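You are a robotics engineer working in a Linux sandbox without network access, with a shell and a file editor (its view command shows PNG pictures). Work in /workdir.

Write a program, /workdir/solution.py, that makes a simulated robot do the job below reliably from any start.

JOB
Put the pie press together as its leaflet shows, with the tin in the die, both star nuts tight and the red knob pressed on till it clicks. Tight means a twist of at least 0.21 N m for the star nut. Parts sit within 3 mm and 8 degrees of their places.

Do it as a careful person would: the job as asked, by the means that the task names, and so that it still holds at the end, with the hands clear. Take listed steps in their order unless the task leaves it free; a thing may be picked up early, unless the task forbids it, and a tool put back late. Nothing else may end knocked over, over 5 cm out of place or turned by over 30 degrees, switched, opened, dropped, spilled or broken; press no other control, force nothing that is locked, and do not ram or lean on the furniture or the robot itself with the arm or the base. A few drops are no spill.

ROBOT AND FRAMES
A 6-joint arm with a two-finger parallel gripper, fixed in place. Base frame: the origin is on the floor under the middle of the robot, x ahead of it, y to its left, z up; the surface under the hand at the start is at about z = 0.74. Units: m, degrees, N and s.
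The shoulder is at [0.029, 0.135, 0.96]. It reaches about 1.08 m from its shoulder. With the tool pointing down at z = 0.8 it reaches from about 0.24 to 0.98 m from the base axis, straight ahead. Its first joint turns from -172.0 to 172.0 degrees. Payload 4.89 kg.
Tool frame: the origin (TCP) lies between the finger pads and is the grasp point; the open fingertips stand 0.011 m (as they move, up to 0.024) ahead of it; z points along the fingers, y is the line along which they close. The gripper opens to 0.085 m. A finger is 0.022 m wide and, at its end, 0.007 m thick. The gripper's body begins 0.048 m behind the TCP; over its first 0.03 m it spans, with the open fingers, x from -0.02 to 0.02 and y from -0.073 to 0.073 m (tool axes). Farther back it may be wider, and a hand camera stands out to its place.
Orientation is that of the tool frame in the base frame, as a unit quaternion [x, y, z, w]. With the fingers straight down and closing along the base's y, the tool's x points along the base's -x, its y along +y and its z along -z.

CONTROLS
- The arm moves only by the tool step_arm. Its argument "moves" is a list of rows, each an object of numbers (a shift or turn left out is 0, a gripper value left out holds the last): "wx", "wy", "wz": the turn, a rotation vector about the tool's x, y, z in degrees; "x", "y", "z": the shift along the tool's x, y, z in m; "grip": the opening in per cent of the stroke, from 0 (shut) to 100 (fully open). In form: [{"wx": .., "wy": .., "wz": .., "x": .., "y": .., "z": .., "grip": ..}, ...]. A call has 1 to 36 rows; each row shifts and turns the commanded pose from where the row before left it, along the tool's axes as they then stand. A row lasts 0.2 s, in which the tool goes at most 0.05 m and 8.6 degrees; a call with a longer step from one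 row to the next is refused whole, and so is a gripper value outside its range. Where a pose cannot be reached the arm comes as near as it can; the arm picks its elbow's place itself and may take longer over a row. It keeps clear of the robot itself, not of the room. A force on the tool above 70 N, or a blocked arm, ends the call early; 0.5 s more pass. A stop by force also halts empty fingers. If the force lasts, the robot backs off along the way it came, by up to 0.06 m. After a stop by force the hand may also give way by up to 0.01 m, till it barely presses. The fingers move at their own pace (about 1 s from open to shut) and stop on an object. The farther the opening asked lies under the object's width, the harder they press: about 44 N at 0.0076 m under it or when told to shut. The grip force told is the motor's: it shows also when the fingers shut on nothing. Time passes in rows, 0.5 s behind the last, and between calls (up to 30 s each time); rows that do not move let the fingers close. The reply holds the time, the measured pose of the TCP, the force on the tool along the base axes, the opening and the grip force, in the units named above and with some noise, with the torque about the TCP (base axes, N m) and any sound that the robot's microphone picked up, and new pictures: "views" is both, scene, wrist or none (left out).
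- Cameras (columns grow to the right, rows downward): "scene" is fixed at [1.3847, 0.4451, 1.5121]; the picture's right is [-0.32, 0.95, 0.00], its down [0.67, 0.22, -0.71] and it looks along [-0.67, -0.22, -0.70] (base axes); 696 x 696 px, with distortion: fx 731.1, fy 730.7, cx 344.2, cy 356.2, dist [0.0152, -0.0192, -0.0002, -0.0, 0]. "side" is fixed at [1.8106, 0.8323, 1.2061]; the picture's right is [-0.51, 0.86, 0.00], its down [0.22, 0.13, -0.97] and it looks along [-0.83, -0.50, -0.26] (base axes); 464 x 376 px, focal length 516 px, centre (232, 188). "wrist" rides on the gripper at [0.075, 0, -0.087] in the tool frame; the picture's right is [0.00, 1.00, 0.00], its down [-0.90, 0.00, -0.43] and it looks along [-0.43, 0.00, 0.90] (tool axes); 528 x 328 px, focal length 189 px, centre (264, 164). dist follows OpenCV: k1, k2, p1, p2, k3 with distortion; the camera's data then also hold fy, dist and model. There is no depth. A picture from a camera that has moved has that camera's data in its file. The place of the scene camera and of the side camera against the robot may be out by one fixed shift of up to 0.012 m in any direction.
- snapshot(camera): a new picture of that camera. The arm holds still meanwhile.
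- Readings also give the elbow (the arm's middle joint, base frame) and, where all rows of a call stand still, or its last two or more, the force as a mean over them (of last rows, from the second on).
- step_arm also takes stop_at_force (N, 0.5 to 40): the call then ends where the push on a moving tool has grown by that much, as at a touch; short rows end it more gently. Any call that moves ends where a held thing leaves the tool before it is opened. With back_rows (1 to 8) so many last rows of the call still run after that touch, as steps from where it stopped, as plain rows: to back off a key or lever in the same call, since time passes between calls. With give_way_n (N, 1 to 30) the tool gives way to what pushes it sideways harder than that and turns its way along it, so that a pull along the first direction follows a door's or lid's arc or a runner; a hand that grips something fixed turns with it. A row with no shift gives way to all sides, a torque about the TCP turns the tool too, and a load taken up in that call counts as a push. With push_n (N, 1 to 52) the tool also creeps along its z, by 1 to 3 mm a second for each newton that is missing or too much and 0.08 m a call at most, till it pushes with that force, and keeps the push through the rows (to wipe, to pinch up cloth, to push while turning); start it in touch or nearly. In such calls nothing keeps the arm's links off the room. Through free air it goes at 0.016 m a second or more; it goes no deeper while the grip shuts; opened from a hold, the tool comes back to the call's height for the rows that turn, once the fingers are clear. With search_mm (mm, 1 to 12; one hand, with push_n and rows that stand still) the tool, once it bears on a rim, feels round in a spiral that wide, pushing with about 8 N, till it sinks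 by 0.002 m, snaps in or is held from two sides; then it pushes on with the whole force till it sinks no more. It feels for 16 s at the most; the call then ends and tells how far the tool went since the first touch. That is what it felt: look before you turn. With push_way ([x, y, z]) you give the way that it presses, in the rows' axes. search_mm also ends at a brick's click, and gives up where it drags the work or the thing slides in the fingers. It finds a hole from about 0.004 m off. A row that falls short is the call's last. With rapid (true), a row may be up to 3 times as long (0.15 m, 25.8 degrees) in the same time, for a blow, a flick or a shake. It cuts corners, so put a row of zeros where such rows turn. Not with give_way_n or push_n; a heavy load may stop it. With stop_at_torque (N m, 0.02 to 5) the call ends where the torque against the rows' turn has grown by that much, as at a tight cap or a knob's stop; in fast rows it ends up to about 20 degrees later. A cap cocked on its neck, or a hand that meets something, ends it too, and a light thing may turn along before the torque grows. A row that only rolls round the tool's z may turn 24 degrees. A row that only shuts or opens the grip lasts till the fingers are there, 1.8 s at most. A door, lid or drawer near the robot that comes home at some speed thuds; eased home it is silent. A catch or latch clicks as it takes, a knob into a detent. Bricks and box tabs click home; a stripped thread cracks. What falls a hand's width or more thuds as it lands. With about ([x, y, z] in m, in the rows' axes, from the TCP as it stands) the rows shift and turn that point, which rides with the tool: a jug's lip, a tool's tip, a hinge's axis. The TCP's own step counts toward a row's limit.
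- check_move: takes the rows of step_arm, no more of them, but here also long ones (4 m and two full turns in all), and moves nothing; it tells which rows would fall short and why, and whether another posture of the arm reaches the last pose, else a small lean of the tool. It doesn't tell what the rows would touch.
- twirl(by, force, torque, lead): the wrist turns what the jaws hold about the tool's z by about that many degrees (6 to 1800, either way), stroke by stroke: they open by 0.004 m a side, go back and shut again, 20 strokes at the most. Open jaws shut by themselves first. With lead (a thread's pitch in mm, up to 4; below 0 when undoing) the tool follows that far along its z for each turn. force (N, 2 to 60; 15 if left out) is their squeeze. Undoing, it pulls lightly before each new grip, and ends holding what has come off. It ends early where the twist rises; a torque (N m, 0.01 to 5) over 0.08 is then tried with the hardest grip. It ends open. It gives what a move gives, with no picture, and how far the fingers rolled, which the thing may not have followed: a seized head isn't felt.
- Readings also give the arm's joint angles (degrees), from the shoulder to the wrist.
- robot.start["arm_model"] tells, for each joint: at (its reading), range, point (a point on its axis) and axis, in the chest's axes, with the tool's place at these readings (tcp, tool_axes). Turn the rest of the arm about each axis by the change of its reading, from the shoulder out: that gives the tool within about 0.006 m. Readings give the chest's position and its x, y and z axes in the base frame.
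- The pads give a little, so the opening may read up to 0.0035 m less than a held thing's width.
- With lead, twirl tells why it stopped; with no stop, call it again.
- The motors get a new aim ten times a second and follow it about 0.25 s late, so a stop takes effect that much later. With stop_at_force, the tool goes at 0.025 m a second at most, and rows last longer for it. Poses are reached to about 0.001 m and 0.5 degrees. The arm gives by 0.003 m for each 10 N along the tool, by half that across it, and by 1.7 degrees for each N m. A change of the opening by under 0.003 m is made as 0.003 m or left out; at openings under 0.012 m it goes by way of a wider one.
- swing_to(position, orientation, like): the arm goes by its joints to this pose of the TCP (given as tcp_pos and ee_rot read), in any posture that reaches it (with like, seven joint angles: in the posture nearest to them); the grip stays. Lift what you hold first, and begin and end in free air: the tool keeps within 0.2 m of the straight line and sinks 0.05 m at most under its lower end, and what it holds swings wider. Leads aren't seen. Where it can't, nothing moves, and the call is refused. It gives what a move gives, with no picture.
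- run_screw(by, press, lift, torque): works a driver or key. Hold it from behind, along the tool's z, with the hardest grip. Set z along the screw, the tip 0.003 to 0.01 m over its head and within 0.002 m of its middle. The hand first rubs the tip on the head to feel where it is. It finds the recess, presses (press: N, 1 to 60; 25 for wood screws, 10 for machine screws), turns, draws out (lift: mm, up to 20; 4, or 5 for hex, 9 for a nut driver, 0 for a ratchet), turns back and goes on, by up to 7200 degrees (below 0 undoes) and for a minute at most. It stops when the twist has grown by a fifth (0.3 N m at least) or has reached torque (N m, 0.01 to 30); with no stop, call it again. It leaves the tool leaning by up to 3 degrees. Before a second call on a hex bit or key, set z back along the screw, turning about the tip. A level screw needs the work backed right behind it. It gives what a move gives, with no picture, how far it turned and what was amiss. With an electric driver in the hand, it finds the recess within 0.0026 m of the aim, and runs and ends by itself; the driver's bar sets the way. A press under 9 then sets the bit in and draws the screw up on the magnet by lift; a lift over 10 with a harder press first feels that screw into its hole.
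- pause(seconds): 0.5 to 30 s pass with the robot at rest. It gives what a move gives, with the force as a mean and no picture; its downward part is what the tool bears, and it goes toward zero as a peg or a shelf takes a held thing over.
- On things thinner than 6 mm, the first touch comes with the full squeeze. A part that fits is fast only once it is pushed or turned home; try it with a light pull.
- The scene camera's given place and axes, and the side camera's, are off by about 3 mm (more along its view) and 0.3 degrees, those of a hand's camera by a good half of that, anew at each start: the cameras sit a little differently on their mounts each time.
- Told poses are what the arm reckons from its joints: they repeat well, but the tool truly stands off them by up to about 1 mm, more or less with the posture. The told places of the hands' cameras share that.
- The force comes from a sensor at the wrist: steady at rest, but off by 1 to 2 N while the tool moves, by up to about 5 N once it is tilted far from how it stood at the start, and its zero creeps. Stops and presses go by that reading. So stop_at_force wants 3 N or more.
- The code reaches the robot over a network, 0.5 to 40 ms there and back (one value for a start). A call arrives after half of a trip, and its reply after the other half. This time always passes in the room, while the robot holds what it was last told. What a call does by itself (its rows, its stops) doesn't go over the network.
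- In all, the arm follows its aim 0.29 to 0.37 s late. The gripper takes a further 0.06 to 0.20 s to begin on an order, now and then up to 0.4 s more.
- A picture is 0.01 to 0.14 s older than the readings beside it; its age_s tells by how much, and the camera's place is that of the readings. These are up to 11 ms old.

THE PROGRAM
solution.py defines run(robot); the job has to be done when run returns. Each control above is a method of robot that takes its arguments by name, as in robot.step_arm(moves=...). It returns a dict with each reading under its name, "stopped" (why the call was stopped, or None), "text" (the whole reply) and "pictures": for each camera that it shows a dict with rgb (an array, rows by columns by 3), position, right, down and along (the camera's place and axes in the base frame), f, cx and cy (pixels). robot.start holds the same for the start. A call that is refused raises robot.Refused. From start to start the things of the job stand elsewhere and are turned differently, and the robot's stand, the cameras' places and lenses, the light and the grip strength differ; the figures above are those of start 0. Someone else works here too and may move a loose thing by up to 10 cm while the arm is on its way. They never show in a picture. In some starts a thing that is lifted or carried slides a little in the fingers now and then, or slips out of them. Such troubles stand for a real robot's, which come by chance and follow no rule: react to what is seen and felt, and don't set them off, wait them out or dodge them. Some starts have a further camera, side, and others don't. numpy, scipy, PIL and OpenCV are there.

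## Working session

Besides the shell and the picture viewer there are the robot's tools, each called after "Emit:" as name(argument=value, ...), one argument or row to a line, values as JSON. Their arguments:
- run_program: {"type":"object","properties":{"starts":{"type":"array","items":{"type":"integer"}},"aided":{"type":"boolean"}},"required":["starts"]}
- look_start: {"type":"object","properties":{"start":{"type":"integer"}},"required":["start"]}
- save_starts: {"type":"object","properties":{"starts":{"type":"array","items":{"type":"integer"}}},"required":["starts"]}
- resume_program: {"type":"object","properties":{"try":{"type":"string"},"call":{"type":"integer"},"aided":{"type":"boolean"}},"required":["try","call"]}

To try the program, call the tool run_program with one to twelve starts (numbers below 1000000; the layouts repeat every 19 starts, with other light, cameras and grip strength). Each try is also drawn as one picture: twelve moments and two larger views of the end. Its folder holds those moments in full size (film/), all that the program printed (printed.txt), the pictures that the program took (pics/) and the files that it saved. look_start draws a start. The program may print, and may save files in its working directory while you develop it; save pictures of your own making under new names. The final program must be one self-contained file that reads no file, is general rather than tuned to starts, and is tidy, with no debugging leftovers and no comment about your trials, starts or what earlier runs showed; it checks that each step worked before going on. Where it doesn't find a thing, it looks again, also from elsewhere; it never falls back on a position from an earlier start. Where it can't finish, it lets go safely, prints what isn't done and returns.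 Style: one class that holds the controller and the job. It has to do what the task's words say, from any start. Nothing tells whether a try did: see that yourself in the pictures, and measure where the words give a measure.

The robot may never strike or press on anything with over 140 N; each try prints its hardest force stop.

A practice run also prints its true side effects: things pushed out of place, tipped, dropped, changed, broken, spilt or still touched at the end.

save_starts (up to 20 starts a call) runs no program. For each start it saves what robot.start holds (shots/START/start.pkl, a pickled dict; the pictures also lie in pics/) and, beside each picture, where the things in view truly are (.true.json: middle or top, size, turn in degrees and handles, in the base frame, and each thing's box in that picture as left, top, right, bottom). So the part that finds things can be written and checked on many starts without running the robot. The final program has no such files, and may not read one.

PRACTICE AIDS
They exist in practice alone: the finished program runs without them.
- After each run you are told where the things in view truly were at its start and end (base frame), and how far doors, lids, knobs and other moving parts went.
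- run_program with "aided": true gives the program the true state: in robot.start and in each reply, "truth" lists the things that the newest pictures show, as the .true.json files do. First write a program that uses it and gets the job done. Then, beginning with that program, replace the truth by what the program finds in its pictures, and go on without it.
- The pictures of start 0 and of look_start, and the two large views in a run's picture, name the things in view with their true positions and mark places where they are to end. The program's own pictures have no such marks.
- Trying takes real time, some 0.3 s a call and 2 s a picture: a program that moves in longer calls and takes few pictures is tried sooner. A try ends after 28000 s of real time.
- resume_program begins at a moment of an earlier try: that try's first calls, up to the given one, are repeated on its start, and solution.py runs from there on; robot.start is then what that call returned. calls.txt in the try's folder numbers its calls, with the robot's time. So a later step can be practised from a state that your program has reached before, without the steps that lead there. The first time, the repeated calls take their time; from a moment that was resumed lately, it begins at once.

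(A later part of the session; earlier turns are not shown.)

```bash
cd /workdir && cat src/f_room.py tracer.py x4.py dev.py
```

```text
# ---------------------------------------------------------------------------- reach and clearance

SHOULDER = np.array([0.06, 0.0, 0.96])
UPPER_ARM, FOREARM, SIDESTEP, WRIST, HAND = 0.425, 0.392, 0.134, 0.1, 0.242
ARM_RADIUS = 0.041
HAND_EXTRAS = np.array([[(56, -22, -125), (102, 22, -78)], [(-56, -36, -160), (102, 36, -110)],
                        [(-56, -36, -160), (40, 36, -78)]]) * MM


def down(position, yaw, lean=0.0):
    """A tool pose with the fingers down. At yaw 0 they close along y, and a lean points them ahead."""
    return standing(*position, yaw) @ pose(turn=(0, 180 - lean, 0))


def heading(tool):
    return np.degrees(np.arctan2(-tool[0, 1], tool[1, 1]))


def bearing(point):
    """The angle of the arm's first joint with its wrist over this point."""
    x, y = point[:2] - SHOULDER[:2]
    return np.degrees(np.arctan2(y, x) - np.arcsin(min(SIDESTEP / np.hypot(x, y), 1)))


def posture(tool):
    """The arm with its tool at this pose: its spare reach, its wrist's roll and the axes of its links."""
    wrist = tool[:3, 3] - HAND * tool[:3, 2]
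    angle = bearing(wrist)
    left = pose(turn=(0, 0, angle))[:3, 1]
    back = unit(np.cross(left, tool[:3, 2]))
    bend = wrist + WRIST * back
    line = bend - SIDESTEP * left - SHOULDER
    length = np.linalg.norm(line)
    along = (length ** 2 + UPPER_ARM ** 2 - FOREARM ** 2) / (2 * length)
    elbow = SHOULDER + unit(line) * along + np.cross(unit(line), left) * np.sqrt(max(UPPER_ARM ** 2 - along ** 2, 0))
    links = [(tool[:3, 3] - 0.15 * tool[:3, 2], wrist), (wrist, bend), (bend, SHOULDER + line - 0.013 * left),
             (SHOULDER + line, elbow)]
    return Record(spare=UPPER_ARM + FOREARM - length, cramped=np.linalg.norm((wrist - SHOULDER)[:2]) < 0.27,
                  bearing=angle, roll=np.degrees(np.arctan2(back @ tool[:3, 1], back @ tool[:3, 0])), links=links)


def within_reach(tool):
    """The pose, drawn in toward the robot as far as is needed to reach it."""
    inward = unit((SHOULDER - tool[:3, 3]) * (1, 1, 0))
    for _ in range(60):
        if posture(tool).spare > 0.008:
            break
        tool = shifted(tool, 0.005 * inward)
    return tool


def between(start, goal, step, turn=8.0):
    """Poses from start to goal, at most step and turn apart, that keep the wrist's roll within its range."""
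    a, b = posture(start), posture(goal)
    swing = wrap(b.bearing - a.bearing) + b.roll - a.roll
    rest = turn_of(inverse(start) @ pose(turn=(0, 0, -swing)) @ goal)
    shift = goal[:3, 3] - start[:3, 3]
    count = int(max(np.linalg.norm(shift) / step, (abs(swing) + np.linalg.norm(rest)) / turn)) + 1
    poses = []
    for share in np.arange(1, count + 1) / count:
        poses.append(pose(turn=(0, 0, swing * share)) @ start @ pose(turn=rest * share))
        poses[-1][:3, 3] = start[:3, 3] + shift * share
    return poses


def bulk(width, load):
    """The whole hand with what it holds, as boxes in the tool frame."""
    return np.concatenate([hand_boxes(width), HAND_EXTRAS] + ([] if load is None else [[load]]))


def lowest(tool, width, load=None):
    return tool[2, 3] + (bulk(width, load) * tool[2, :3]).min(axis=1).sum(axis=1).min()


def clearance(tool, width, points, load=None):
    """How far the hand, the arm and what is held (a box in the tool frame) stay from the points."""
    boxes = bulk(width, load)
    local = apply(inverse(tool), points)
    local = local[np.all((local > boxes.min(axis=(0, 1)) - 0.03) & (local < boxes.max(axis=(0, 1)) + 0.03), axis=1)]
    outside = np.maximum(np.maximum(boxes[:, None, 0] - local, local - boxes[:, None, 1]), 0)
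    gap = np.sqrt((outside ** 2).sum(axis=-1).min(initial=0.03 ** 2))
    high = points[points[:, 2] > tool[2, 3] + 0.04]
    for a, b in posture(tool).links if len(high) else ():
        share = np.clip((high - a) @ (b - a) / ((b - a) @ (b - a)), 0, 1)
        gap = min(gap, np.linalg.norm(high - a - share[:, None] * (b - a), axis=1).min() - ARM_RADIUS)
    return gap


def skin(model):
    """Points spread over a shape's outside."""
    points = [model.edges[::2, :3]]
    for x, (r0, z0), (r1, z1) in (wall for solid in model.solids for wall in solid.walls):
        for share in np.arange(6, z1 - z0, 6) / (z1 - z0):
            points.append((circle(1)[::2] * (r0 + share * (r1 - r0)) + (x, 0, z0 + share * (z1 - z0))) * MM)
    return np.vstack(points)


SKINS = {kind: skin(model) for kind, model in SHAPES.items()}
LEAFLET_FACE = on_leaflet(np.linspace(-210, 210, 36), np.linspace(4, 301, 26))
LEAFLET_ENDS = on_leaflet((-210, 210), np.linspace(4, 301, 26))
LEAFLET_SKIN = np.vstack([LEAFLET_FACE] + [LEAFLET_ENDS + np.outer(0.17 - 0.22 * LEAFLET_ENDS[:, 2] - LEAFLET_ENDS[:, 1],
                                                                   (0, share, 0)) for share in np.arange(1, 9) / 8])


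def unknown_things(views, centre, known):
    """Points on the likely top of whatever covers the table, apart from the known point sets."""
    step = 0.01
    grid = level_grid(centre, 0.55, step, TABLE)
    looks = [colour_at([view], 'wood', grid) for view in views]
    clear = (np.max([share * (weight > 1e-3) for share, weight in looks], axis=0) > 0.6).astype(np.uint8)
    for points in known:
        hull = cv2.convexHull(np.round((points[:, :2] - grid[0, 0, :2]) / step).astype(np.int32))
        cv2.polylines(cv2.fillConvexPoly(clear, hull, 1), [hull], True, 1, 4)
    inland = ndimage.distance_transform_edt(1 - clear) * step
    return (grid + UP * np.minimum(2 * inland, 0.26)[..., None])[(inland > 0.015) & (inland < 0.16)]


def overlap(a, b):
    """Whether two point sets cover the same ground."""
    return cv2.intersectConvexConvex(*(cv2.convexHull(p[:, :2].astype(np.float32) / MM) for p in (a, b)))[0] > 40



# ---------------------------------------------------------------------------- setting parts upright

# In mm: each part's greatest width, and the heights between which it has it.
GIRTHS = {'die': (59.6, 6, 36), 'tin': (48, 12, 20.4), 'plate': (58, 0, 8), 'punch': (43.2, 20, 36),
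          'sleeve': (23.3, 0, 42.7), 'crosshead': (32, 0, 15.6), 'bush': (29.3, 12, 22), 'nut': (31.5, 5, 16),
          'collar': (25.3, 0, 12), 'knob': (39.5, 17, 28)}
LEANS = range(-50, 41, 5)   # beyond these, the camera or the wrist comes too near the table
CANT = 35                   # a flat part on its edge falls over when it is let go at this slant
PLAY = 0.012                # how much wider than a part the fingers open


def pinches(kind, frame):
    """Where a part can be pinched as it lies: the line of closing, its width there, and points for the pads."""
    axis, height = frame[:3, 2], SHAPES[kind].height
    width, low, high = np.array(GIRTHS[kind]) * MM
    if is_long(kind):
        lines = [frame[:3, 1]] if abs(frame[2, 1]) < 0.6 else []
    else:
        lines = [unit(np.cross(axis, UP))] if abs(axis[2]) < 0.97 else circle(1)[:10] @ frame[:3, :3].T
    ways = [(line, width, apply(frame, np.linspace(UP * low, UP * high, 20))) for line in lines]
    if abs(axis[2]) < 0.6 and height < 0.05:
        ways.append((axis, height, middle(kind, frame) + np.linspace(-UP, UP, 20) * width / 2))
    return ways


def releases(kind, hold, tilt, lean):
    """The ways to let go of a part that was taken at this tilt with this lean: (cost, the hand's attitude)."""
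    if is_long(kind) and abs(hold[1, 2]) > 0.7:
        return [(0, down((0, 0, 0), 0) @ pose(turn=(CANT, 0, 0)))] if lean == 0 else []
    ways = []
    for last in LEANS:
        attitude = down((0, 0, 0), 0, last)
        left = tilt_of(attitude @ hold)
        left = min(left, 180 - left) if kind in ('plate', 'crosshead', 'sleeve', 'collar') else left
        strain = (lean ** 2 + last ** 2) / 900
        if left < 16:
            ways.append((strain + 0.2 * left, attitude))
        elif tilt > 120 and abs(left - 90) < 11:
            ways.append((strain + 0.2 * abs(left - 90) + 10, attitude))
        elif last == lean:
            ways.append((strain + 35, attitude))
    return ways


def turning_holds(kind, frame):
    """Ways to turn a part toward upright, or at least to move it: (cost, hold, width, its lie afterwards)."""
    floor = apply(frame, SHAPES[kind].edges[:, :3])[:, 2].min()
    asides, depths = (np.ravel(values) * MM for values in np.meshgrid(np.arange(-10, 11, 2), np.arange(-8, 15)))
    for line, width, band in pinches(kind, frame):
        shifts = np.column_stack([asides, 0 * asides, depths - fingertip(width)])
        for closing, lean in ((sign * line, lean) for sign in (1, -1) for lean in LEANS):
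            tool, downward = pose(band.mean(axis=0)), unit(closing * closing[2] - UP)
            tool[:3, :3] = np.column_stack([np.cross(closing, downward), closing, downward])
            tool = tool @ pose(turn=(0, -lean, 0))
            hold, local = inverse(tool) @ frame, apply(inverse(tool), band) - shifts[:, None]
            on_pads = (np.abs(local[..., 0]) < 0.0105) & (local[..., 2] < fingertip(width) - 0.0005)
            contact = np.minimum(on_pads.mean(axis=1) * np.linalg.norm(band[-1] - band[0]), 0.016)
            for cost, attitude in releases(kind, hold, tilt_of(frame), lean):
                lie = lying(kind, turn_of(attitude @ hold))
                room = np.min([lowest(end, width + play) + shifts @ end[2, :3] for play in (0, PLAY)
                               for end in (shifted(tool, -UP * floor), lie @ inverse(hold))], axis=0)
                merit = np.where(room > 0.0015, contact - 0.1 * np.abs(asides) + 0.05 * np.minimum(room, 0.004), 0)
                best = merit.argmax()
                if merit[best] > 0.002:
                    yield cost + 8 - 500 * contact[best], pose(-shifts[best]) @ hold, width, lie




# ---- development tracer
import pickle, time, traceback
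_LOG = open('log.txt', 'w'); _DEPTH = [0]; _VIEWS = []; _TRUTH = {}
_NAMES={'pie press base':'base','bottom die':'die','party pie tin':'tin','crimping plate':'plate','top punch':'punch','crosshead':'crosshead','guide bush':'bush','stop collar':'collar','spacer sleeve':'sleeve','star nut':'nut','palm knob':'knob'}
def _s(v):
    if isinstance(v, np.ndarray):
        if v.shape == (4, 4):
            if v[2, 2] < -0.3: return '<%.1f %.1f %.1f h%.1f l%.1f>' % (*(v[:3, 3] * 1000), heading(v), 180 - tilt_of(v))
            return '<%.1f %.1f %.1f y%.1f t%.1f>' % (*(v[:3, 3] * 1000), yaw_of(v), tilt_of(v))
        return str([float('%.4g' % x) for x in np.round(v.ravel(), 5)]) if v.size < 12 else '[..]'
    if isinstance(v, (float, np.floating)): return '%.4g' % v
    if isinstance(v, Record): return getattr(v, 'kind', 'V%d' % v.n if hasattr(v, 'n') else 'rec')
    if isinstance(v, (list, tuple)): return '(' + ' '.join(map(_s, v)) + ')' if len(v) < 7 else '(%d)' % len(v)
    if isinstance(v, dict): return '{}'
    return str(v)[:40]
def _w(t): _LOG.write(' ' * _DEPTH[0] + t + '\n'); _LOG.flush()
class _Robot:
    def __init__(s, r): s.r = r; s.start = r.start; s.Refused = r.Refused; s.n = 0; s.truth = r.start.get('truth')
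    def __getattr__(s, name):
        def call(**k):
            o = getattr(s.r, name)(**k); s.n += 1
            if o.get('truth'): s.truth = o['truth']
            if 'tcp_pos' in o and not k.get('views'):
                T = pose(o['tcp_pos'], Rotation.from_quat(o['ee_rot']).as_rotvec(degrees=True))
                std = ('clock', 'tcp_pos', 'ee_rot', 'ft_force', 'moment', 'grip_', 'joint angles', 'elbow', 'chest', 'mean force', 'truth', 'joints allow')
                extra = ' | '.join(l for l in o['text'].split('\n') if l and not l.startswith(std))
                extra = extra.replace('the force on the tool changed by as much as was asked', 'FORCE').replace("; the commanded pose now lies on the row's line", '')
                _w('#%d t%.0f %s%s %s F%s M%s w%.1f g%.0f %s' % (s.n, o['clock'], name[:2], ','.join(('%d' % len(b) if a == 'moves' else a[-5:] + '=' + _s(b)) for a, b in k.items() if a != 'seconds'), _s(T), '(%.1f %.1f %.1f)' % tuple(o.get('mean force', o['ft_force'])), '(%.2f %.2f %.2f)' % tuple(o['moment']), o['grip_width'] * 1000, o['grip_force'], extra[:400]))
            return o
        return call
def _trace(name, f):
    def g(self, *a, **k):
        loud = name not in _QUIET
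        if loud: _w('%s %s' % (name, ' '.join(map(_s, a))))
        _DEPTH[0] += loud
        try: r = f(self, *a, **k)
        finally: _DEPTH[0] -= loud
        if name == 'look':
            r.n = len(_VIEWS); p = self.reading['pictures']['wrist']
            _VIEWS.append(dict(jpg=cv2.imencode('.png', p['rgb'])[1], pic={a: b for a, b in p.items() if a != 'rgb'}, tool=r.tool, mount=self.mount, width=self.width, base=self.base, call=self.robot.n, truth=self.reading.get('truth'),
                               held=self.held and (self.held.kind, self.held.hold.copy()), things=self.standing_things()))
            near = [(_NAMES[t['name']], t['centre'], t.get('foot_top_z', [0])[0], t.get('yaw'), t.get('tilt')) for t in self.reading.get('truth') or [] if t['name'] in _NAMES and self.held and _NAMES[t['name']] == self.held.kind and np.hypot(*(np.array(t['centre'][:2]) - r.tool[:2, 3])) < .04]
            _w('V%d #%d %s %s' % (r.n, self.robot.n, _s(r.tool), (_s(r.tool @ self.held.hold) + str(near)) if self.held else ''))
        elif loud and r is not None and name != 'travel': _w('= %s' % _s(r))
        return r
    return g
_QUIET = {'descent', 'clamp', 'is_known', 'likely_spots', 'free_spots', 'plan_setting_down', 'look_round', 'feel_in', 'ease_down', 'assemble', 'shows_in_place', 'measure_press', 'take_nut', 'holds', 'still_held', 'roll', 'let_go', 'push', 'follow_slide', 'confirm', 'in_hand', 'refit_base', 'look_over', '__init__', 'read', 'follow', 'glide', 'lower', 'missing', 'move', 'rise', 'grip', 'feel', 'look', 'standing_things', 'obstacles', 'cost', 'plan_release', 'covers', 'press_covers', 'run'}
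for _n, _f in list(vars(PiePress).items()):
    if callable(_f) and not isinstance(_f, staticmethod): setattr(PiePress, _n, _trace(_n, _f))
def _show(name):
    f = globals()[name]
    def g(*a, **k):
        inner = _SH[0]; _SH[0] = True
        try: r = f(*a, **k)
        finally: _SH[0] = inner
        if not inner and not (name == 'candidates' and not r): _w('%s %s -> %s' % (name, a[0] if isinstance(a[0], str) else '', _s(r[:3] if name == 'candidates' else r)))
        return r
    globals()[name] = g
_SH = [False]
for _n in ('candidates', 'refine', 'find_leaflet', 'fit', 'fit_freely'): _show(_n)
def run(robot):
    job = PiePress(_Robot(robot)); t = time.time()
    try: job.run(); _w('DONE fitted %d tight %s clicked %s' % (len(job.fitted), job.tight, job.clicked))
    except Exception: _w(traceback.format_exc()); print(traceback.format_exc()[-600:])
    _w('END real %.0f s' % (time.time() - t))
    pickle.dump(_VIEWS, open('views.pkl', 'wb'))
def drop_on_way(j, goal, rng):
    path = []; j.glide = lambda poses, opening=None: path.extend(poses) or True; _TRAVEL(j, goal); del j.glide
    top = [n for n, p in enumerate(path) if p[2, 3] > path[0][2, 3] + .03 or p[2, 3] > max(q[2, 3] for q in path) - .03]
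    n = int(rng.choice(top)); w = j.held.width
    j.glide(path[:n - 1] if n > 1 else path[:1])
    if j.held:
        _w('INJECT DROP ' + j.held.kind)
        j.follow(path[max(n - 1, 1):n + 2] or [path[-1]], w + .012); j.aim = j.tool; j.held = None
        j.grip(w - SQUEEZE)
    return False
_TRAVEL = PiePress.travel
def truth_of(j, kind):
    return [(t['centre'], t['tilt']) for t in j.robot.step_arm(moves=[{}], views='both')['truth'] if _NAMES.get(t['name']) == kind]
def experiment(j):
    import os, re
    start = int(re.search(r'start(\d+)', os.getcwd()).group(1)); rng = np.random.default_rng(start)
    j.survey()
    kinds = list(rng.permutation(['bush', 'knob', 'nut', 'sleeve', 'collar', 'punch', 'crosshead', 'die', 'bush', 'knob', 'nut', 'tin', 'plate']))[:6]
    for kind in map(str, kinds):
        try:
            place = standing(dict(STEPS)[kind] * MM, 0, PARTS[kind].rest)
            part = next((p for p in j.loose if p.kind == kind), None)
            if part is None or not j.pick(part, j.plan_grasp(part, place), PARTS[kind].width):
                _w('NOPICK'); j.search(kind); continue
            frame = j.plan_release(part, part.hold, place)[1]
            drop_on_way(j, shifted(j.base @ frame @ inverse(part.hold), UP * (.175 - PARTS[kind].rest)), rng)
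            for n in range(6):
                part = j.search(kind)
                _w('TRUTH %s %s found %s' % (kind, truth_of(j, kind), part and (_s(middle(kind, part.pose)), round(tilt_of(part.pose)))))
                if part is None or j.plan_grasp(part, place) is not None: break
                j.turn_part(part)
            _w('RESULT %s %s after %d' % (kind, 'lost' if part is None else 'ok' if n < 5 else 'loop', n))
        except RuntimeError as e:
            _w('RESULT %s ERR %s' % (kind, e))
        except Exception:
            _w('RESULT %s CRASH %s' % (kind, traceback.format_exc())); break
import glob,pickle
from tools import grid
exec(''.join(open(f).read() for f in sorted(glob.glob('/workdir/src/[a-g]_*.py'))))
NAMES={'pie press base':'base','bottom die':'die','party pie tin':'tin','crimping plate':'plate','top punch':'punch','crosshead':'crosshead','guide bush':'bush','stop collar':'collar','spacer sleeve':'sleeve','star nut':'nut','palm knob':'knob','pie press leaflet':'leaflet'}
def load(path):
    L=pickle.load(open(path,'rb')); V=[];T={}
    W=[l for l in L if 'pic' in l and l['pic']['rgb'].shape[0]==328]
    b=np.mean([(make_view(l['pic']).camera@inverse(CAMERA_MOUNT))[:3,3]-l['p'] for l in W],0)
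    for l in L:
        for t in (l.get('truth') or l.get('start',{}).get('truth') or []):
            if t['name'] in NAMES and l['tag'] in('start','high','low','end'): T[(NAMES[t['name']],tuple(t['centre']))]=standing(*t['centre'][:2],t['foot_top_z'][0],t['yaw'])
    for l in W:
        v=make_view(l['pic'],None,l.get('w',STROKE)); v.tool=shifted(v.camera@inverse(CAMERA_MOUNT),-b); v.camera=v.tool@CAMERA_MOUNT; v.tag=l['tag']; v.raw=l['pic']['rgb']; V.append(v)
    return L,V,[(k[0],p) for k,p in T.items()],b
def draw(view,items,centre=None,half=60,scale=4,gamma=.7,covers=()):
    im=(255*(np.clip(view.rgb if not hasattr(view,'raw') else view.raw,0,255)[:,:,::-1]/255.)**gamma).astype(np.uint8)
    if centre is None: o=np.zeros(2); size=(im.shape[1]*scale,im.shape[0]*scale)
    else: o=project(view,apply(inverse(view.camera),centre))-half; size=(2*half*scale,)*2
    im=cv2.warpAffine(im,np.array([[scale,0,-o[0]*scale],[0,scale,-o[1]*scale]]),size,flags=cv2.INTER_CUBIC)
    for m,p in items:
        pts,px,n=outline_in(view,m,inverse(view.camera)@p,covers)
        for q in (px-o)*scale: cv2.circle(im,(int(q[0]*16),int(q[1]*16)),12,(255,0,255),-1,cv2.LINE_AA,4)
    return im
def calib(V,B,model=None):
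    def place(x,v): return inverse(v.tool@CAMERA_MOUNT@pose(x[4:7],x[7:10]))@B@standing(*x[:4])
    x,s,n=fit(model or SHAPES['base'],V,place,[.005,.005,.002,2]+[.002]*3+[.25]*3,(5,3,2,1.5,1.5))
    for v in V: v.camera=v.tool@CAMERA_MOUNT@pose(x[4:7],x[7:10])
    return x,s,n,B@standing(*x[:4])
def views_of(run):
    out=[]
    for d in pickle.load(open(f'/workdir/runs/{run}/views.pkl','rb')):
        p=dict(d['pic']); p['rgb']=cv2.imdecode(d['jpg'],1)
        v=make_view(p,d['tool'],d['width']); v.camera=d['tool']@d['mount']; v.raw=p['rgb']; v.d=d; out.append(v)
    return out
```

```bash
cd /workdir && sed -n 1,330p src/g_job.py
```

```text
# ---------------------------------------------------------------------------- the job

# In mm: the width across the fingers, how far their tips reach below the part's top, and the height of its
# underside above the table where it enters the press, where it comes to rest, and where it is home.
PARTS = {kind: Record(width=width * MM, depth=depth * MM, mouth=mouth * MM, rest=rest * MM, home=home * MM)
         for kind, width, depth, mouth, rest, home in [
             ('die', 60, 15, 25, 19, 19), ('tin', 50.5, 5, 55, 33.7, 33.7), ('plate', 58, 6.5, 140, 54.8, 54.8),
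             ('punch', 12, 50, 63, 34.7, 34.7), ('sleeve', 23.3, 20, 140, 62.8, 62.8),
             ('crosshead', 32, 13, 140, 106.2, 106.2), ('bush', 29.3, 8.5, 159, 110.2, 110.2),
             ('nut', 31.5, 10, 140, 129.3, 122.2), ('collar', 25.3, 10, 159, 132.2, 132.2),
             ('knob', 39.5, 20, 159, 147.7, 146.7)]}
# The leaflet's steps: a part, and its place along the line of the posts (mm).
STEPS = [('die', 0), ('tin', 0), ('plate', 0), ('punch', 0), ('sleeve', POST), ('sleeve', -POST), ('crosshead', 0),
         ('bush', 0), ('nut', POST), ('nut', -POST), ('collar', 0), ('knob', 0)]

HIGH = TABLE + 0.31     # at this height the hand is above everything on the table
PRESS_TOP = 0.159       # above the table
PLATE_REST = 0.012      # the height of the bars on which the plate is laid out
LEDGES = (0, 0.012, 0.02, 0.034, 0.055, 0.063, 0.071, 0.106, 0.122)   # heights at which a fallen part may lie
HOVER = 0.06            # the hand looks at a part from this far above its grip
SQUEEZE = 0.006         # how much narrower than a part the fingers are told to shut
PITCH = 0.00125         # of the posts' thread
ROLL = 162              # how far the wrist may roll to either side
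TWIST = 0.36            # N m, to which the nuts are tightened


class PiePress:
    """Drives the robot through the leaflet's steps.

    A loose part's pose is in the base frame, a fitted part's in the frame of the press. A held part has a hold,
    which is its pose in the tool frame.
    """

    def __init__(self, robot):
        self.robot = robot
        self.mount = CAMERA_MOUNT
        self.base = self.leaflet = self.held = self.bench = None
        self.loose, self.fitted, self.bumps = [], [], []
        self.unknown = np.zeros((0, 3))
        self.tight = self.clicked = False
        self.read(robot.start)
        self.aim = self.tool

    # ------------------------------------------------------------------------ moving

    def read(self, reply):
        self.reading = reply
        self.tool = pose(reply['tcp_pos'], Rotation.from_quat(reply['ee_rot']).as_rotvec(degrees=True))
        self.width = reply['grip_width']
        if self.held and reply['grip_force'] < 4 and self.width < self.held.width - 0.003:
            self.held = None
        sounds = ' '.join(line for line in reply['text'].splitlines() if line.startswith('heard'))
        self.clicked |= 'snap' in sounds or 'click' in sounds
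        return reply

    def follow(self, poses, opening=None, **options):
        """Runs through the poses from the present aim. Returns whether it got through without a stop."""
        for first in range(0, len(poses), 36):
            rows = []
            for goal in poses[first:first + 36]:
                step, self.aim = inverse(self.aim) @ goal, goal
                rows.append({key: round(float(value), 7) for key, value in zip(
                    ('x', 'y', 'z', 'wx', 'wy', 'wz'), (*step[:3, 3], *turn_of(step)))})
            if opening is not None:
                rows[0]['grip'] = per_cent(opening)
            if self.read(self.robot.step_arm(moves=rows, **options))['stopped']:
                return False
        return True

    def glide(self, poses, opening=None):
        """A move through free air, after which the aim is checked against the measured pose."""
        done = self.follow(poses, opening)
        miss = inverse(self.aim) @ self.tool
        trust = 0.3 if done and np.linalg.norm(miss[:3, 3]) < 0.002 and np.linalg.norm(turn_of(miss)) < 1 else 1
        self.aim = self.aim @ pose(miss[:3, 3] * trust, turn_of(miss) * trust)
        return done

    def move(self, goal, step=0.02):
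        return self.glide(between(self.aim, goal, step))

    def rise(self, height):
        return self.move(within_reach(shifted(self.aim, UP * height)), 0.01)

    def descent(self, level, step):
        return between(self.aim, shifted(self.aim, UP * (level - self.aim[2, 3])), step)

    def lower(self, level, step):
        """Sinks till the TCP is at this level. Returns whether a touch stopped it first."""
        if self.follow(self.descent(level, step), stop_at_force=5):
            return False
        self.aim = shifted(self.aim, UP * (self.tool[2, 3] - self.aim[2, 3]))
        return True

    def ease_down(self, level):
        """Sinks to a level in short goes, giving way to the sides, as long as nothing bears against it."""
        free = self.reading['ft_force'][2]
        for stage in np.linspace(self.aim[2, 3], level, int((self.aim[2, 3] - level) / 0.012) + 2)[1:]:
            done = self.follow(self.descent(stage, 0.0015), give_way_n=2)
            self.aim = self.tool
            if not done or self.reading['ft_force'][2] > free + 6:
                break

    def push(self, force, **options):
        """Bears straight down with a force, from a touch."""
        way = [float(value) for value in -self.aim[2, :3]]
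        self.read(self.robot.step_arm(moves=[{}] * 5, push_n=force, push_way=way, **options))
        self.aim = shifted(self.aim, self.tool[:3, 3] - self.aim[:3, 3])

    def roll(self, angle, pace=23.0, lead=0.0, **options):
        """Turns about the tool's axis, following a lead. Returns how far it went, and whether it was stopped."""
        start, before = self.aim, posture(self.tool).roll
        shares = np.linspace(0, angle, int(abs(angle) / pace) + 2)[1:]
        if self.follow([start @ pose((0, 0, lead * a / 360), (0, 0, a)) for a in shares], **options):
            return angle, False
        angle = before - posture(self.tool).roll
        self.aim = start @ pose((0, 0, lead * angle / 360), (0, 0, angle))
        return angle, True

    def grip(self, opening):
        self.read(self.robot.step_arm(moves=[dict(grip=per_cent(opening))]))

    def clamp(self, width, squeeze=SQUEEZE):
        """Shuts the fingers on something of this width. Returns whether they met it."""
        self.grip(width - squeeze)
        return abs(self.width - width) < 0.0035 and self.reading['grip_force'] > 4

    def standing_things(self, without=None):
        """The kinds and poses of the press and of the parts that are not in the hand."""
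        things = [('base', self.base)] if self.base is not None else []
        things += [(part.kind, self.base @ part.pose) for part in self.fitted if part is not without]
        return things + [(part.kind, part.pose) for part in self.loose if part is not without]

    def obstacles(self, without=None):
        """Point sets on all that the hand has to keep clear of."""
        points = [apply(frame, SKINS[kind]) for kind, frame in self.standing_things(without)]
        return points + self.bumps + ([apply(self.leaflet, LEAFLET_SKIN)] if self.leaflet is not None else [])

    def travel(self, goal, opening=None):
        """Goes up, across and down to a pose, no higher than it takes to clear everything."""
        points = np.vstack(self.obstacles() + [np.zeros((1, 3))])
        width, load = max(self.width, opening or 0), None
        if self.held:
            outline = apply(self.held.hold, SKINS[self.held.kind])
            load = (outline.min(axis=0), outline.max(axis=0) + (0, 0, PARTS[self.held.kind].depth))
        start = max(self.aim[2, 3], goal[2, 3])
        for height in np.arange(start, max(start, HIGH + (0.15 if self.held else 0.03)) + 0.01, 0.02):
            up, over = (within_reach(shifted(end, UP * (height - end[2, 3]))) for end in (self.aim, goal))
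            if all(lowest(way, width, load) > TABLE + 0.035 and clearance(way, width, points, load) > 0.016
                   for way in [up] + between(up, over, 0.02)):
                break
        rising, onward = between(self.aim, up, 0.025), between(up, over, 0.035) + between(over, goal, 0.025)
        if width > self.width + 0.003 and height > self.aim[2, 3] + 0.005:
            return self.glide(rising) and self.glide(onward, opening)
        return self.glide(rising + onward, opening)

    # ------------------------------------------------------------------------ finding the work

    def look(self):
        self.read(self.robot.step_arm(moves=[{}], views='wrist'))
        view = make_view(self.reading['pictures']['wrist'], width=self.width)
        view.tool = view.camera @ inverse(CAMERA_MOUNT)
        view.tool[:3, 3] = self.tool[:3, 3]
        view.camera = view.tool @ self.mount
        return view

    def look_over(self, point, height, turn=0, lean=0):
        """A view with the open hand at a height above the table over a point, or as far above that as is safe."""
        tool = within_reach(down((*point[:2], TABLE + height), bearing(point) + turn, lean))
        points = np.vstack(self.obstacles() + [self.unknown])
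        while tool[2, 3] < HIGH and clearance(tool, STROKE, points) < 0.018:
            tool = within_reach(shifted(tool, UP * 0.02))
        self.travel(tool, STROKE)
        return self.look()

    def look_round(self, point, height):
        return [self.look_over(point, height, turn, 10) for turn in (-120, 0, 120)]

    def covers(self, without=None):
        """The shapes near the hand that may hide something."""
        return [(SHAPES[kind], frame) for kind, frame in self.standing_things(without) if apart(frame, self.tool) < 0.2]

    def survey(self):
        """Finds the press and the leaflet, calibrates the wrist camera on the press, and finds the parts."""
        guess = find_base([make_view(self.robot.start['pictures']['scene'])], np.array([0.3, 0.0]), 0.95)
        ahead = bearing(self.tool[:3, 3])
        spots = [guess[:3, 3]] if guess is not None else []
        spots += [SHOULDER + pose(turn=(0, 0, ahead + turn))[:3, 0] * 0.62 for turn in (10, -25, 45, -60, 80)]
        for spot in spots:
            outward = unit((spot - SHOULDER) * (1, 1, 0))
            views = [self.look_over(spot + along * outward, HIGH - TABLE) for along in (-0.2, 0, 0.2)]
            self.base = find_base(views, spot, 0.35)
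            if self.base is not None:
                break
        else:
            raise RuntimeError('the press was not found')
        centre = self.base[:3, 3]
        self.leaflet = find_leaflet(views, centre)
        views += [self.look_over(centre, 0.175, turn, lean)
                  for turn, lean in ((0, 25), (70, 0), (140, 0), (0, -22), (-70, 0), (-140, 0))]
        self.calibrate(views)
        self.take_stock(views)
        bars = [apply(part.pose, SKINS['plate']) - UP * PLATE_REST for part in self.loose if part.kind == 'plate']
        self.unknown = np.vstack([unknown_things(views, centre, self.obstacles())] + bars)
        for kind in self.missing():
            self.search(kind)
        self.bench = [part.pose[:2, 3] for part in self.loose] + list(apply(self.base, SKINS['base'])[::50, :2])

    def calibrate(self, views):
        """Fits the place of the press and the seat of the wrist camera together."""
        def place(x, view):
            return inverse(view.tool @ CAMERA_MOUNT @ pose(x[4:7], x[7:])) @ self.base @ standing(*x[:4])
        x, share, _ = fit(SHAPES['base'], views, place, [0.005, 0.005, 0.0003, 2] + [0.003] * 3 + [0.25] * 3,
                          (5, 3, 2, 1.5, 1.5))
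        if share < 0.5:
            raise RuntimeError('the press could not be measured')
        self.base, self.mount = self.base @ standing(*x[:4]), CAMERA_MOUNT @ pose(x[4:7], x[7:])
        for view in views:
            view.camera = view.tool @ self.mount

    def measure_press(self, views):
        """The pose of the press as the views show it near its known pose, and the share of its edges confirmed."""
        covers = [(SHAPES[part.kind], self.base @ part.pose) for part in self.fitted]
        covers += [(SHAPES[self.held.kind], self.tool @ self.held.hold)] if self.held else []

        def place(x, view):
            return inverse(view.camera) @ self.base @ standing(x[0], x[1], 0, x[2])
        x, share, _ = fit(SHAPES['base'], views, place, (0.003, 0.003, 2), covers=covers)
        return self.base @ standing(x[0], x[1], 0, x[2]), share

    def check_press(self):
        """Looks whether the press has been moved, and notes where it now stands."""
        views = self.look_round(self.base[:3, 3], 0.25)
        if self.measure_press(views)[1] < 0.5:
            found = find_base(views, self.base[:3, 3], 0.15)
            if found is not None:
                self.base = standing(*found[:2, 3], self.base[2, 3],
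                                     yaw_of(self.base) + wrap(yaw_of(found) - yaw_of(self.base), 180))
        frame, share = self.measure_press(views + self.look_round(self.base[:3, 3], 0.175))
        if share < 0.4:
            raise RuntimeError('the press is no longer where it stood')
        if apart(frame, self.base) > 0.0007 or abs(yaw_of(inverse(self.base) @ frame)) > 0.4:
            self.base = frame

    def missing(self):
        kinds = [kind for kind, _ in STEPS]
        for part in self.loose:
            kinds.remove(part.kind)
        return kinds

    def take_stock(self, views):
        """Notes the parts that stand on the table in the views, the clearest first."""
        found = [(merit, kind, frame) for kind in PARTS for merit, frame in candidates(
            kind, views, self.base[:3, 3], 0.55, self.base[2, 3] + (PLATE_REST if kind == 'plate' else 0))]
        for merit, kind, frame in sorted(found, key=lambda item: -item[0]):
            if merit > 0.42 and kind in self.missing() and not any(
                    overlap(apply(frame, SKINS[kind]), points) for points in self.obstacles()):
                self.loose.append(Record(kind=kind, pose=frame, doubted=False))

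    def is_known(self, kind, frame):
        """Whether what seems to be a part at this pose is in fact a part that is known."""
        return any(np.linalg.norm(middle(kind, frame) - middle(*thing)) < 0.012 for thing in self.standing_things()[1:])

    def likely_spots(self, kind):
        """Looks round from where the hand is, then round the press, and yields spots where a part may lie."""
        centre, views, tried = self.base[:3, 3], [], []
        looks = [(self.tool[:3, 3], 0.2, turn, 0) for turn in (0, 120, -120)]
        looks += [(centre + 0.25 * pose(turn=(0, 0, bearing(centre) + turn))[:3, 0], 0.2, 0, 0 if turn else 20)
                  for turn in (-60, 0, 60, 120, 180, -120)]
        for look, least in zip(looks, (0.55, 0.5, 0.4, 0.4, 0.4, 0.4, 0.35, 0.3, 0.22)):
            views.append(self.look_over(*look))
            found = [item for tilt in LIES[kind] for item in candidates(kind, views, centre, 0.6, centre[2], tilt)]
            for merit, frame in sorted(found, key=lambda item: -item[0]):
                if merit > least and not self.is_known(kind, frame) and all(apart(frame, t) > 0.025 for t in tried):
                    tried.append(frame)
                    yield middle(kind, frame)

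    def examine(self, kind, spot, radius, height):
        """Looks closely at a spot from three sides. Returns the pose of a part that lies there, or None."""
        views, covers, found = self.look_round(spot, height), self.covers(), []
        for level in self.base[2, 3] + np.array(LEDGES):
            for tilt in LIES[kind]:
                for _, guess in candidates(kind, views, spot, radius, level, tilt, 2, covers=covers):
                    frame, share, count = fit_freely(kind, views, guess, covers)
                    if share > 0.5 and count > 40 and not self.is_known(kind, frame):
                        found.append((share, frame))
            if any(share > 0.62 for share, _ in found):
                break
        return settled(kind, max(found, key=lambda item: item[0])[1], self.base[2, 3]) if found else None

    def search(self, kind):
        """Finds a part that is not where it was, on the table or on the press. Returns it, or None."""
        height = 0.055 + 0.8 * np.ptp(SHAPES[kind].edges[:, :3], axis=0).max()
        for spot in self.likely_spots(kind):
            frame = self.examine(kind, spot, 0.04, height)
            if frame is not None:
                break
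        else:
            frame = self.examine(kind, self.base[:3, 3], 0.12, 0.19)
        if frame is None:
            return None
        self.loose.append(Record(kind=kind, pose=frame, doubted=False))
        return self.loose[-1]

    # ------------------------------------------------------------------------ planning

    def cost(self, tool, width, points):
        """How unwelcome a pose and the straight way up from it are; infinite where they can't be had."""
        arm = posture(tool)
        spare = min(arm.spare, posture(shifted(tool, UP * HOVER)).spare)
        if spare < 0.008 or arm.cramped or abs(arm.roll) > ROLL:
            return np.inf
        gap = min(clearance(shifted(tool, UP * height), width, points) for height in (0, 0.02, HOVER))
        if gap < 0.001:
            return np.inf
        return (40 * max(1 - gap / 0.016, 0) ** 2 + 6 * max(1 - spare / 0.025, 0) + abs(arm.roll) / 90
                + 4 * (1 - max(clearance(tool, width, self.unknown), 0) / 0.03))

    def plan_release(self, part, hold, place):
        """The cost of the best way to bring a part to its place, and its pose on the press for that."""
        points = np.vstack(self.obstacles(part))
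        frames = [place @ pose(turn=(0, 0, yaw)) for yaw in range(0, 360, 180 if is_long(part.kind) else 15)]
        above = UP * (0.015 if part.kind == 'tin' else 0)
        costs = [self.cost(shifted(self.base @ frame, above) @ inverse(hold), PARTS[part.kind].width + PLAY, points)
                 for frame in frames]
        return min(costs), frames[int(np.argmin(costs))]

    def plan_grasp(self, part, place):
        """The best hold in which a part can go straight to its place, or None."""
        facts, top, long = PARTS[part.kind], SHAPES[part.kind].height, is_long(part.kind)
        if tilt_of(part.pose) > (25 if long else 1):
```

```bash
cd /workdir && sed -n 331,640p src/g_job.py
```

```text
            return None
        points, best, chosen = np.vstack(self.obstacles(part)), np.inf, None
        for lean in (0, 5, -5, 10, -10, 15, -15, 20, 25, 30, 35, 40):
            depth = min(facts.depth, top - 0.0015 - 0.011 * np.sin(np.radians(abs(lean))))
            for aside in (0, 0.009, -0.009, 0.018, -0.018) if long else (0,):
                tool = down((aside, 0, top - depth), 0, lean) @ pose((0, 0, -fingertip(facts.width)))
                cost = (1 + long) * (abs(lean) / 3 + (lean != 0)) + abs(aside) * 500
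                if cost < best:
                    cost += self.plan_release(part, inverse(tool), place)[0]
                for yaw in range(0, 360, 180 if long else 15) if cost < best else ():
                    turned = pose(turn=(0, 0, yaw)) @ tool
                    total = cost + self.cost(part.pose @ turned, facts.width + PLAY, points)
                    if total < best:
                        best, chosen = total, inverse(turned)
        return chosen

    def free_spots(self, points):
        """The roomiest spots between these points, on the part of the table where the parts were laid out."""
        grid = level_grid(self.base[:3, 3], 0.4, 0.02, self.base[2, 3])
        some = np.vstack([points, self.unknown])[::4]
        room = (np.linalg.norm(grid[:, :, None, :2] - some[:, :2], axis=-1) - 0.2 * (some[:, 2] - TABLE)).min(axis=-1)
        return [grid[peak] for peak in peaks(room * (spatial.Delaunay(self.bench).find_simplex(grid[..., :2]) >= 0),
                                             8, 3, 0.015)]

    def plan_setting_down(self, kind, hold, width, lie, points):
        """The cost of the best free spot for a held part that is to lie so, and its pose there."""
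        ground, best, chosen = spatial.cKDTree(np.vstack([points, self.unknown])[:, :2]), np.inf, None
        for frame in (standing(*spot, yaw) @ lie for spot in self.free_spots(points) for yaw in range(0, 360, 30)):
            gap = ground.query(apply(frame, SKINS[kind])[:, :2])[0].min()
            cost = 150 * max(0.06 - gap, 0)
            if gap > 0.008 and cost < best:
                cost += self.cost(frame @ inverse(hold), width + PLAY, points)
                if 70 < tilt_of(frame) < 110 and not is_long(kind):
                    toward_top = np.degrees(np.arctan2(frame[1, 2], frame[0, 2]))
                    cost += min(self.cost(down(middle(kind, frame) + UP * 0.01, toward_top, -45), STROKE, points), 20)
                if cost < best:
                    best, chosen = cost, frame
        return best, chosen

    def plan_turn(self, part):
        """A hold and a width for a part as it lies, and a pose on a free spot that is nearer to upright."""
        points, own = np.vstack(self.obstacles(part)), apply(part.pose, SKINS[part.kind])
        ways = []
        for cost, hold, width, lie in turning_holds(part.kind, part.pose):
            tool = part.pose @ inverse(hold)
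            if min(clearance(shifted(tool, UP * height), width + PLAY, own) for height in (0, 0.015, 0.03)) > 0.002:
                ways.append((cost + self.cost(tool, width + PLAY, points), hold, width, lie))
        best, chosen = np.inf, None
        for cost, hold, width, lie in sorted(ways, key=lambda way: way[0])[:24]:
            if cost < best - 5:
                more, frame = self.plan_setting_down(part.kind, hold, width, lie, points)
                if cost + more < best:
                    best, chosen = cost + more, (hold, width, frame)
        if chosen is None:
            raise RuntimeError(f'the {part.kind} lies where the hand cannot take it')
        return chosen

    # ------------------------------------------------------------------------ picking and putting down

    def confirm(self, part, view):
        """Whether a loose part is where it was; if so, its pose is measured anew."""
        frame, share, count = refine(part.kind, [view], [part.pose], 0.004, self.covers(part))
        if share > 0.4 and count > 15:
            part.pose = frame
        return share > 0.4 and count > 15

    def pick(self, part, hold, width):
        """Takes a loose part up. Returns whether it is in the hand; if not, it counts as missing."""
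        if self.travel(shifted(part.pose @ inverse(hold), UP * HOVER), width + PLAY) and self.confirm(part, self.look()):
            goal = part.pose @ inverse(hold)
            self.move(shifted(goal, UP * (HOVER - 0.008)))
            if self.lower(goal[2, 3], 0.004) and self.tool[2, 3] > goal[2, 3] + 0.0015:
                tips = [(0, side * (self.width / 2 + 0.004), fingertip(self.width)) for side in (1, -1)]
                self.bumps.append(apply(self.tool, tips))
            elif self.confirm(part, self.look()):
                if self.clamp(width) and self.confirm(part, view := self.look()):
                    part.hold = shifted(hold, (inverse(view.tool) @ part.pose - hold)[:3, 3] * (1, 0, 1))
                    part.width, part.first_view, self.held, self.bumps = width, view, part, []
                else:
                    self.grip(width + PLAY)
            self.rise(goal[2, 3] + HOVER - self.aim[2, 3])
        self.loose = [other for other in self.loose if other is not part]
        return self.held is not None

    def follow_slide(self, view):
        """Notes how far the held part has slid down in the fingers. Returns whether it still shows as it was held."""
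        part = self.held

        def place(x, _):
            return inverse(self.mount) @ part.hold @ pose(-UP * x[0])
        ((before,), clear, _), ((now,), share, _) = (fit(SHAPES[part.kind], [some], place, (0.003,))
                                                     for some in (part.first_view, view))
        if share > 0.7 * clear and now - before > 0.0015:
            part.hold = part.hold @ pose(-UP * (now - before))
        return share > 0.7 * clear

    def let_go(self):
        width, self.held = self.held.width, None
        self.grip(width + PLAY)

    def set_down(self, frame):
        """Sets the held part down at a pose, by feel."""
        goal = frame @ inverse(self.held.hold)
        self.travel(shifted(goal, UP * (0.02 + PARTS[self.held.kind].depth)))
        if self.held:
            self.lower(goal[2, 3] - 0.008, 0.0015)
        if self.held:
            self.let_go()
            self.move(self.aim @ pose((0, 0, -0.015)), 0.005)
            self.rise(HOVER - 0.015)

    def turn_part(self, part):
        """Moves a part to a free spot, and as near to upright as one turn of the hand gets it."""
        hold, width, frame = self.plan_turn(part)
        if self.pick(part, hold, width):
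            self.set_down(frame)

    # ------------------------------------------------------------------------ fitting

    def insert(self, place):
        """Brings the held part to its place, and lets it go if it comes to rest there. Returns the place as felt."""
        part, facts = self.held, PARTS[self.held.kind]
        frame = self.plan_release(part, part.hold, place)[1]
        above = max(facts.mouth + facts.depth, PRESS_TOP) + 0.012 - facts.rest
        arrived, view = self.travel(shifted(self.base @ frame @ inverse(part.hold), UP * above)), self.look()
        if not (arrived and self.held):
            return frame
        if not (self.follow_slide(view) and self.measure_press([view])[1] > 0.45 or part.doubted):
            part.doubted = True
            return frame
        goal = self.base @ frame @ inverse(part.hold)
        mouth = goal[2, 3] + facts.mouth - facts.rest
        tips = apply(goal, [(x, 0, fingertip(facts.width)) for x in (-0.011, 0.011)])[:, 2].min()
        end = goal[2, 3] + (self.base[2, 3] + facts.mouth - tips if part.kind == 'tin' else 0)
        self.move(shifted(goal, UP * (above - 0.005)), 0.005)
        if not self.lower(mouth + 0.004, 0.004):
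            self.feel_in(end, mouth)
        if self.held and self.tool[2, 3] < end + 0.0025:
            frame = shifted(frame, (inverse(self.base) @ self.tool @ part.hold - frame)[:3, 3] * (1, 1, 0))
            self.let_go()
        self.rise(goal[2, 3] + above - self.aim[2, 3] if self.held else 0.05)
        return frame

    def feel_in(self, end, mouth):
        """Sinks the held part into its place. A long one is let slide on the posts, a round one feels for its hole."""
        if is_long(self.held.kind):
            if not self.lower(mouth - 0.008, 0.0015):
                self.ease_down(end + 0.005)
                self.lower(end - 0.005, 0.0015)
            return
        for _ in range(4):
            self.lower(end - 0.005, 0.0015)
            if not self.held or self.tool[2, 3] < end + 0.0025:
                return
            self.push(8, search_mm=3.5)

    def shows_in_place(self, part, views):
        frame, covers, trials = self.base @ part.pose, self.covers(part), []
        for yaw in range(0, 60, 10) if part.kind == 'nut' else (0,):
            def place(x, view, yaw=yaw):
                return inverse(view.camera) @ frame @ standing(x[1], x[2], x[0], yaw + x[3])
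            x, share, _ = fit(SHAPES[part.kind], views, place, (0.003, 0.0004, 0.0004, 3), covers=covers)
            trials.append((share, x[0]))
        share, height = max(trials)
        return share > 0.5 and height < 0.003

    def sits(self, part):
        """Whether a part shows at its pose on the press, from where the hand is or else from three sides."""
        top = apply(self.base @ part.pose, UP * SHAPES[part.kind].height)
        return (self.shows_in_place(part, [self.look()])
                or self.shows_in_place(part, self.look_round(top, top[2] - TABLE + 0.055)))

    def fit_part(self, kind, along):
        """Brings a part to its place, from wherever it is and however it lies."""
        place, press_in_doubt = standing(along * MM, 0, PARTS[kind].rest), False
        for _ in range(12):
            part = next((part for part in self.loose if part.kind == kind), None) or self.search(kind)
            if part is None:
                raise RuntimeError(f'the {kind} was not found')
            if press_in_doubt:
                self.check_press()
            hold, press_in_doubt = self.plan_grasp(part, place), False
            if hold is None:
                self.turn_part(part)
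            elif self.pick(part, hold, PARTS[kind].width):
                placed, press_in_doubt = Record(kind=kind, pose=self.insert(place)), True
                if self.held:
                    self.set_down(part.pose)
                    self.loose.append(part)
                elif apart(self.tool, self.base @ place) < 0.05 and self.sits(placed):
                    self.fitted.append(placed)
                    return
        raise RuntimeError(f'the {kind} would not go into its place')

    # ------------------------------------------------------------------------ nuts and knob

    def take_nut(self, nut):
        """Brings the open hand round a nut on its post, with the wrist wound back."""
        facts = PARTS['nut']
        for checked in (False, True):
            tips = (self.base @ nut.pose)[:3, 3] + UP * (SHAPES['nut'].height - facts.depth)
            goal = down(tips + UP * fingertip(facts.width), bearing(tips) + ROLL)
            self.travel(shifted(goal, UP * 0.04), facts.width + PLAY)
            if checked or self.shows_in_place(nut, [self.look()]):
                self.move(shifted(goal, UP * 0.03))
                if not self.lower(goal[2, 3], 0.004):
                    return
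                self.rise(0.04)
            self.check_press()
        raise RuntimeError('the hand does not fit round a nut')

    def screw(self, nut, most, pace, twist, squeeze):
        """Turns a nut down stroke by stroke till it resists with a twist. Returns its turn, and whether it did."""
        facts, turned, resists = PARTS['nut'], 0.0, False
        self.take_nut(nut)
        while turned < most and not resists:
            self.roll(posture(self.aim).roll - ROLL)
            if not self.clamp(facts.width, squeeze):
                raise RuntimeError('a nut is not on its post')
            while turned < most and not resists and (room := posture(self.aim).roll + ROLL) > 1:
                angle, resists = self.roll(min(most - turned + 0.1, room, 35 * pace), pace, PITCH,
                                           stop_at_torque=max(twist + self.reading['moment'][2], 0.05))
                turned += angle
            self.grip(facts.width + 0.009)
        nut.pose[2, 3] = max(nut.pose[2, 3] - PITCH * turned / 360, facts.home)
        self.rise(0.04)
        return turned, resists

    def tighten_nuts(self):
        """Runs both nuts down to the crosshead, then tightens them by turns till neither gives any more."""
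        nuts, facts, firm = [part for part in self.fitted if part.kind == 'nut'], PARTS['nut'], 0
        for nut in nuts[::-1]:
            self.screw(nut, (facts.rest - facts.home - 0.0004) / PITCH * 360, 23, 0.15, 0.004)
        for nut in nuts * 5:
            turned, resists = self.screw(nut, 1000, 4, TWIST, 0.009)
            firm = firm + 1 if resists and turned < 20 else 0
            if firm == 2:
                break
        else:
            raise RuntimeError('the nuts do not stay tight')
        if any(nut.pose[2, 3] > facts.home + 0.0025 for nut in nuts):
            raise RuntimeError('a nut binds before it is down')
        self.tight = True

    def press_knob(self, knob):
        """Presses the knob with the shut fingertips, harder each time, till it clicks."""
        top = (self.base @ knob.pose)[:3, 3] + UP * (SHAPES['knob'].height + fingertip(0))
        goal = down(top, heading(self.aim))
        self.grip(0)
        self.travel(shifted(goal, UP * 0.02))
        self.move(shifted(goal, UP * 0.008))
        self.lower(goal[2, 3] - 0.006, 0.001)
        for force in (20, 35, 45, 52, 52):
            if not self.clicked:
                self.push(force)
        if not self.clicked:
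            raise RuntimeError('the knob did not click')

    # ------------------------------------------------------------------------ the whole job

    def assemble(self):
        self.survey()
        for kind, along in STEPS:
            self.clicked = False
            self.fit_part(kind, along)
            if kind == 'nut' and along < 0:
                self.tighten_nuts()
        self.press_knob(self.fitted[-1])

    def withdraw(self):
        """Puts down whatever is in the hand, and takes the hand clear of the work."""
        if self.held:
            self.set_down(self.held.pose)
        elif self.reading['grip_force'] > 4 and self.width > 0.004:
            self.grip(self.width + PLAY)
        self.rise(max(HIGH - self.aim[2, 3], 0.01))

    def run(self):
        try:
            self.assemble()
            print('The pie press is put together.')
        except (RuntimeError, self.robot.Refused) as trouble:
            undone = [f'fit the {kind}' for kind, _ in STEPS[len(self.fitted):]]
            undone += ['tighten the nuts'] * (not self.tight) + ['press the knob home']
            print(f'Stopped: {trouble}. Not done: {", ".join(undone)}.')
            self.aim = self.tool
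        self.withdraw()


def run(robot):
    PiePress(robot).run()
```

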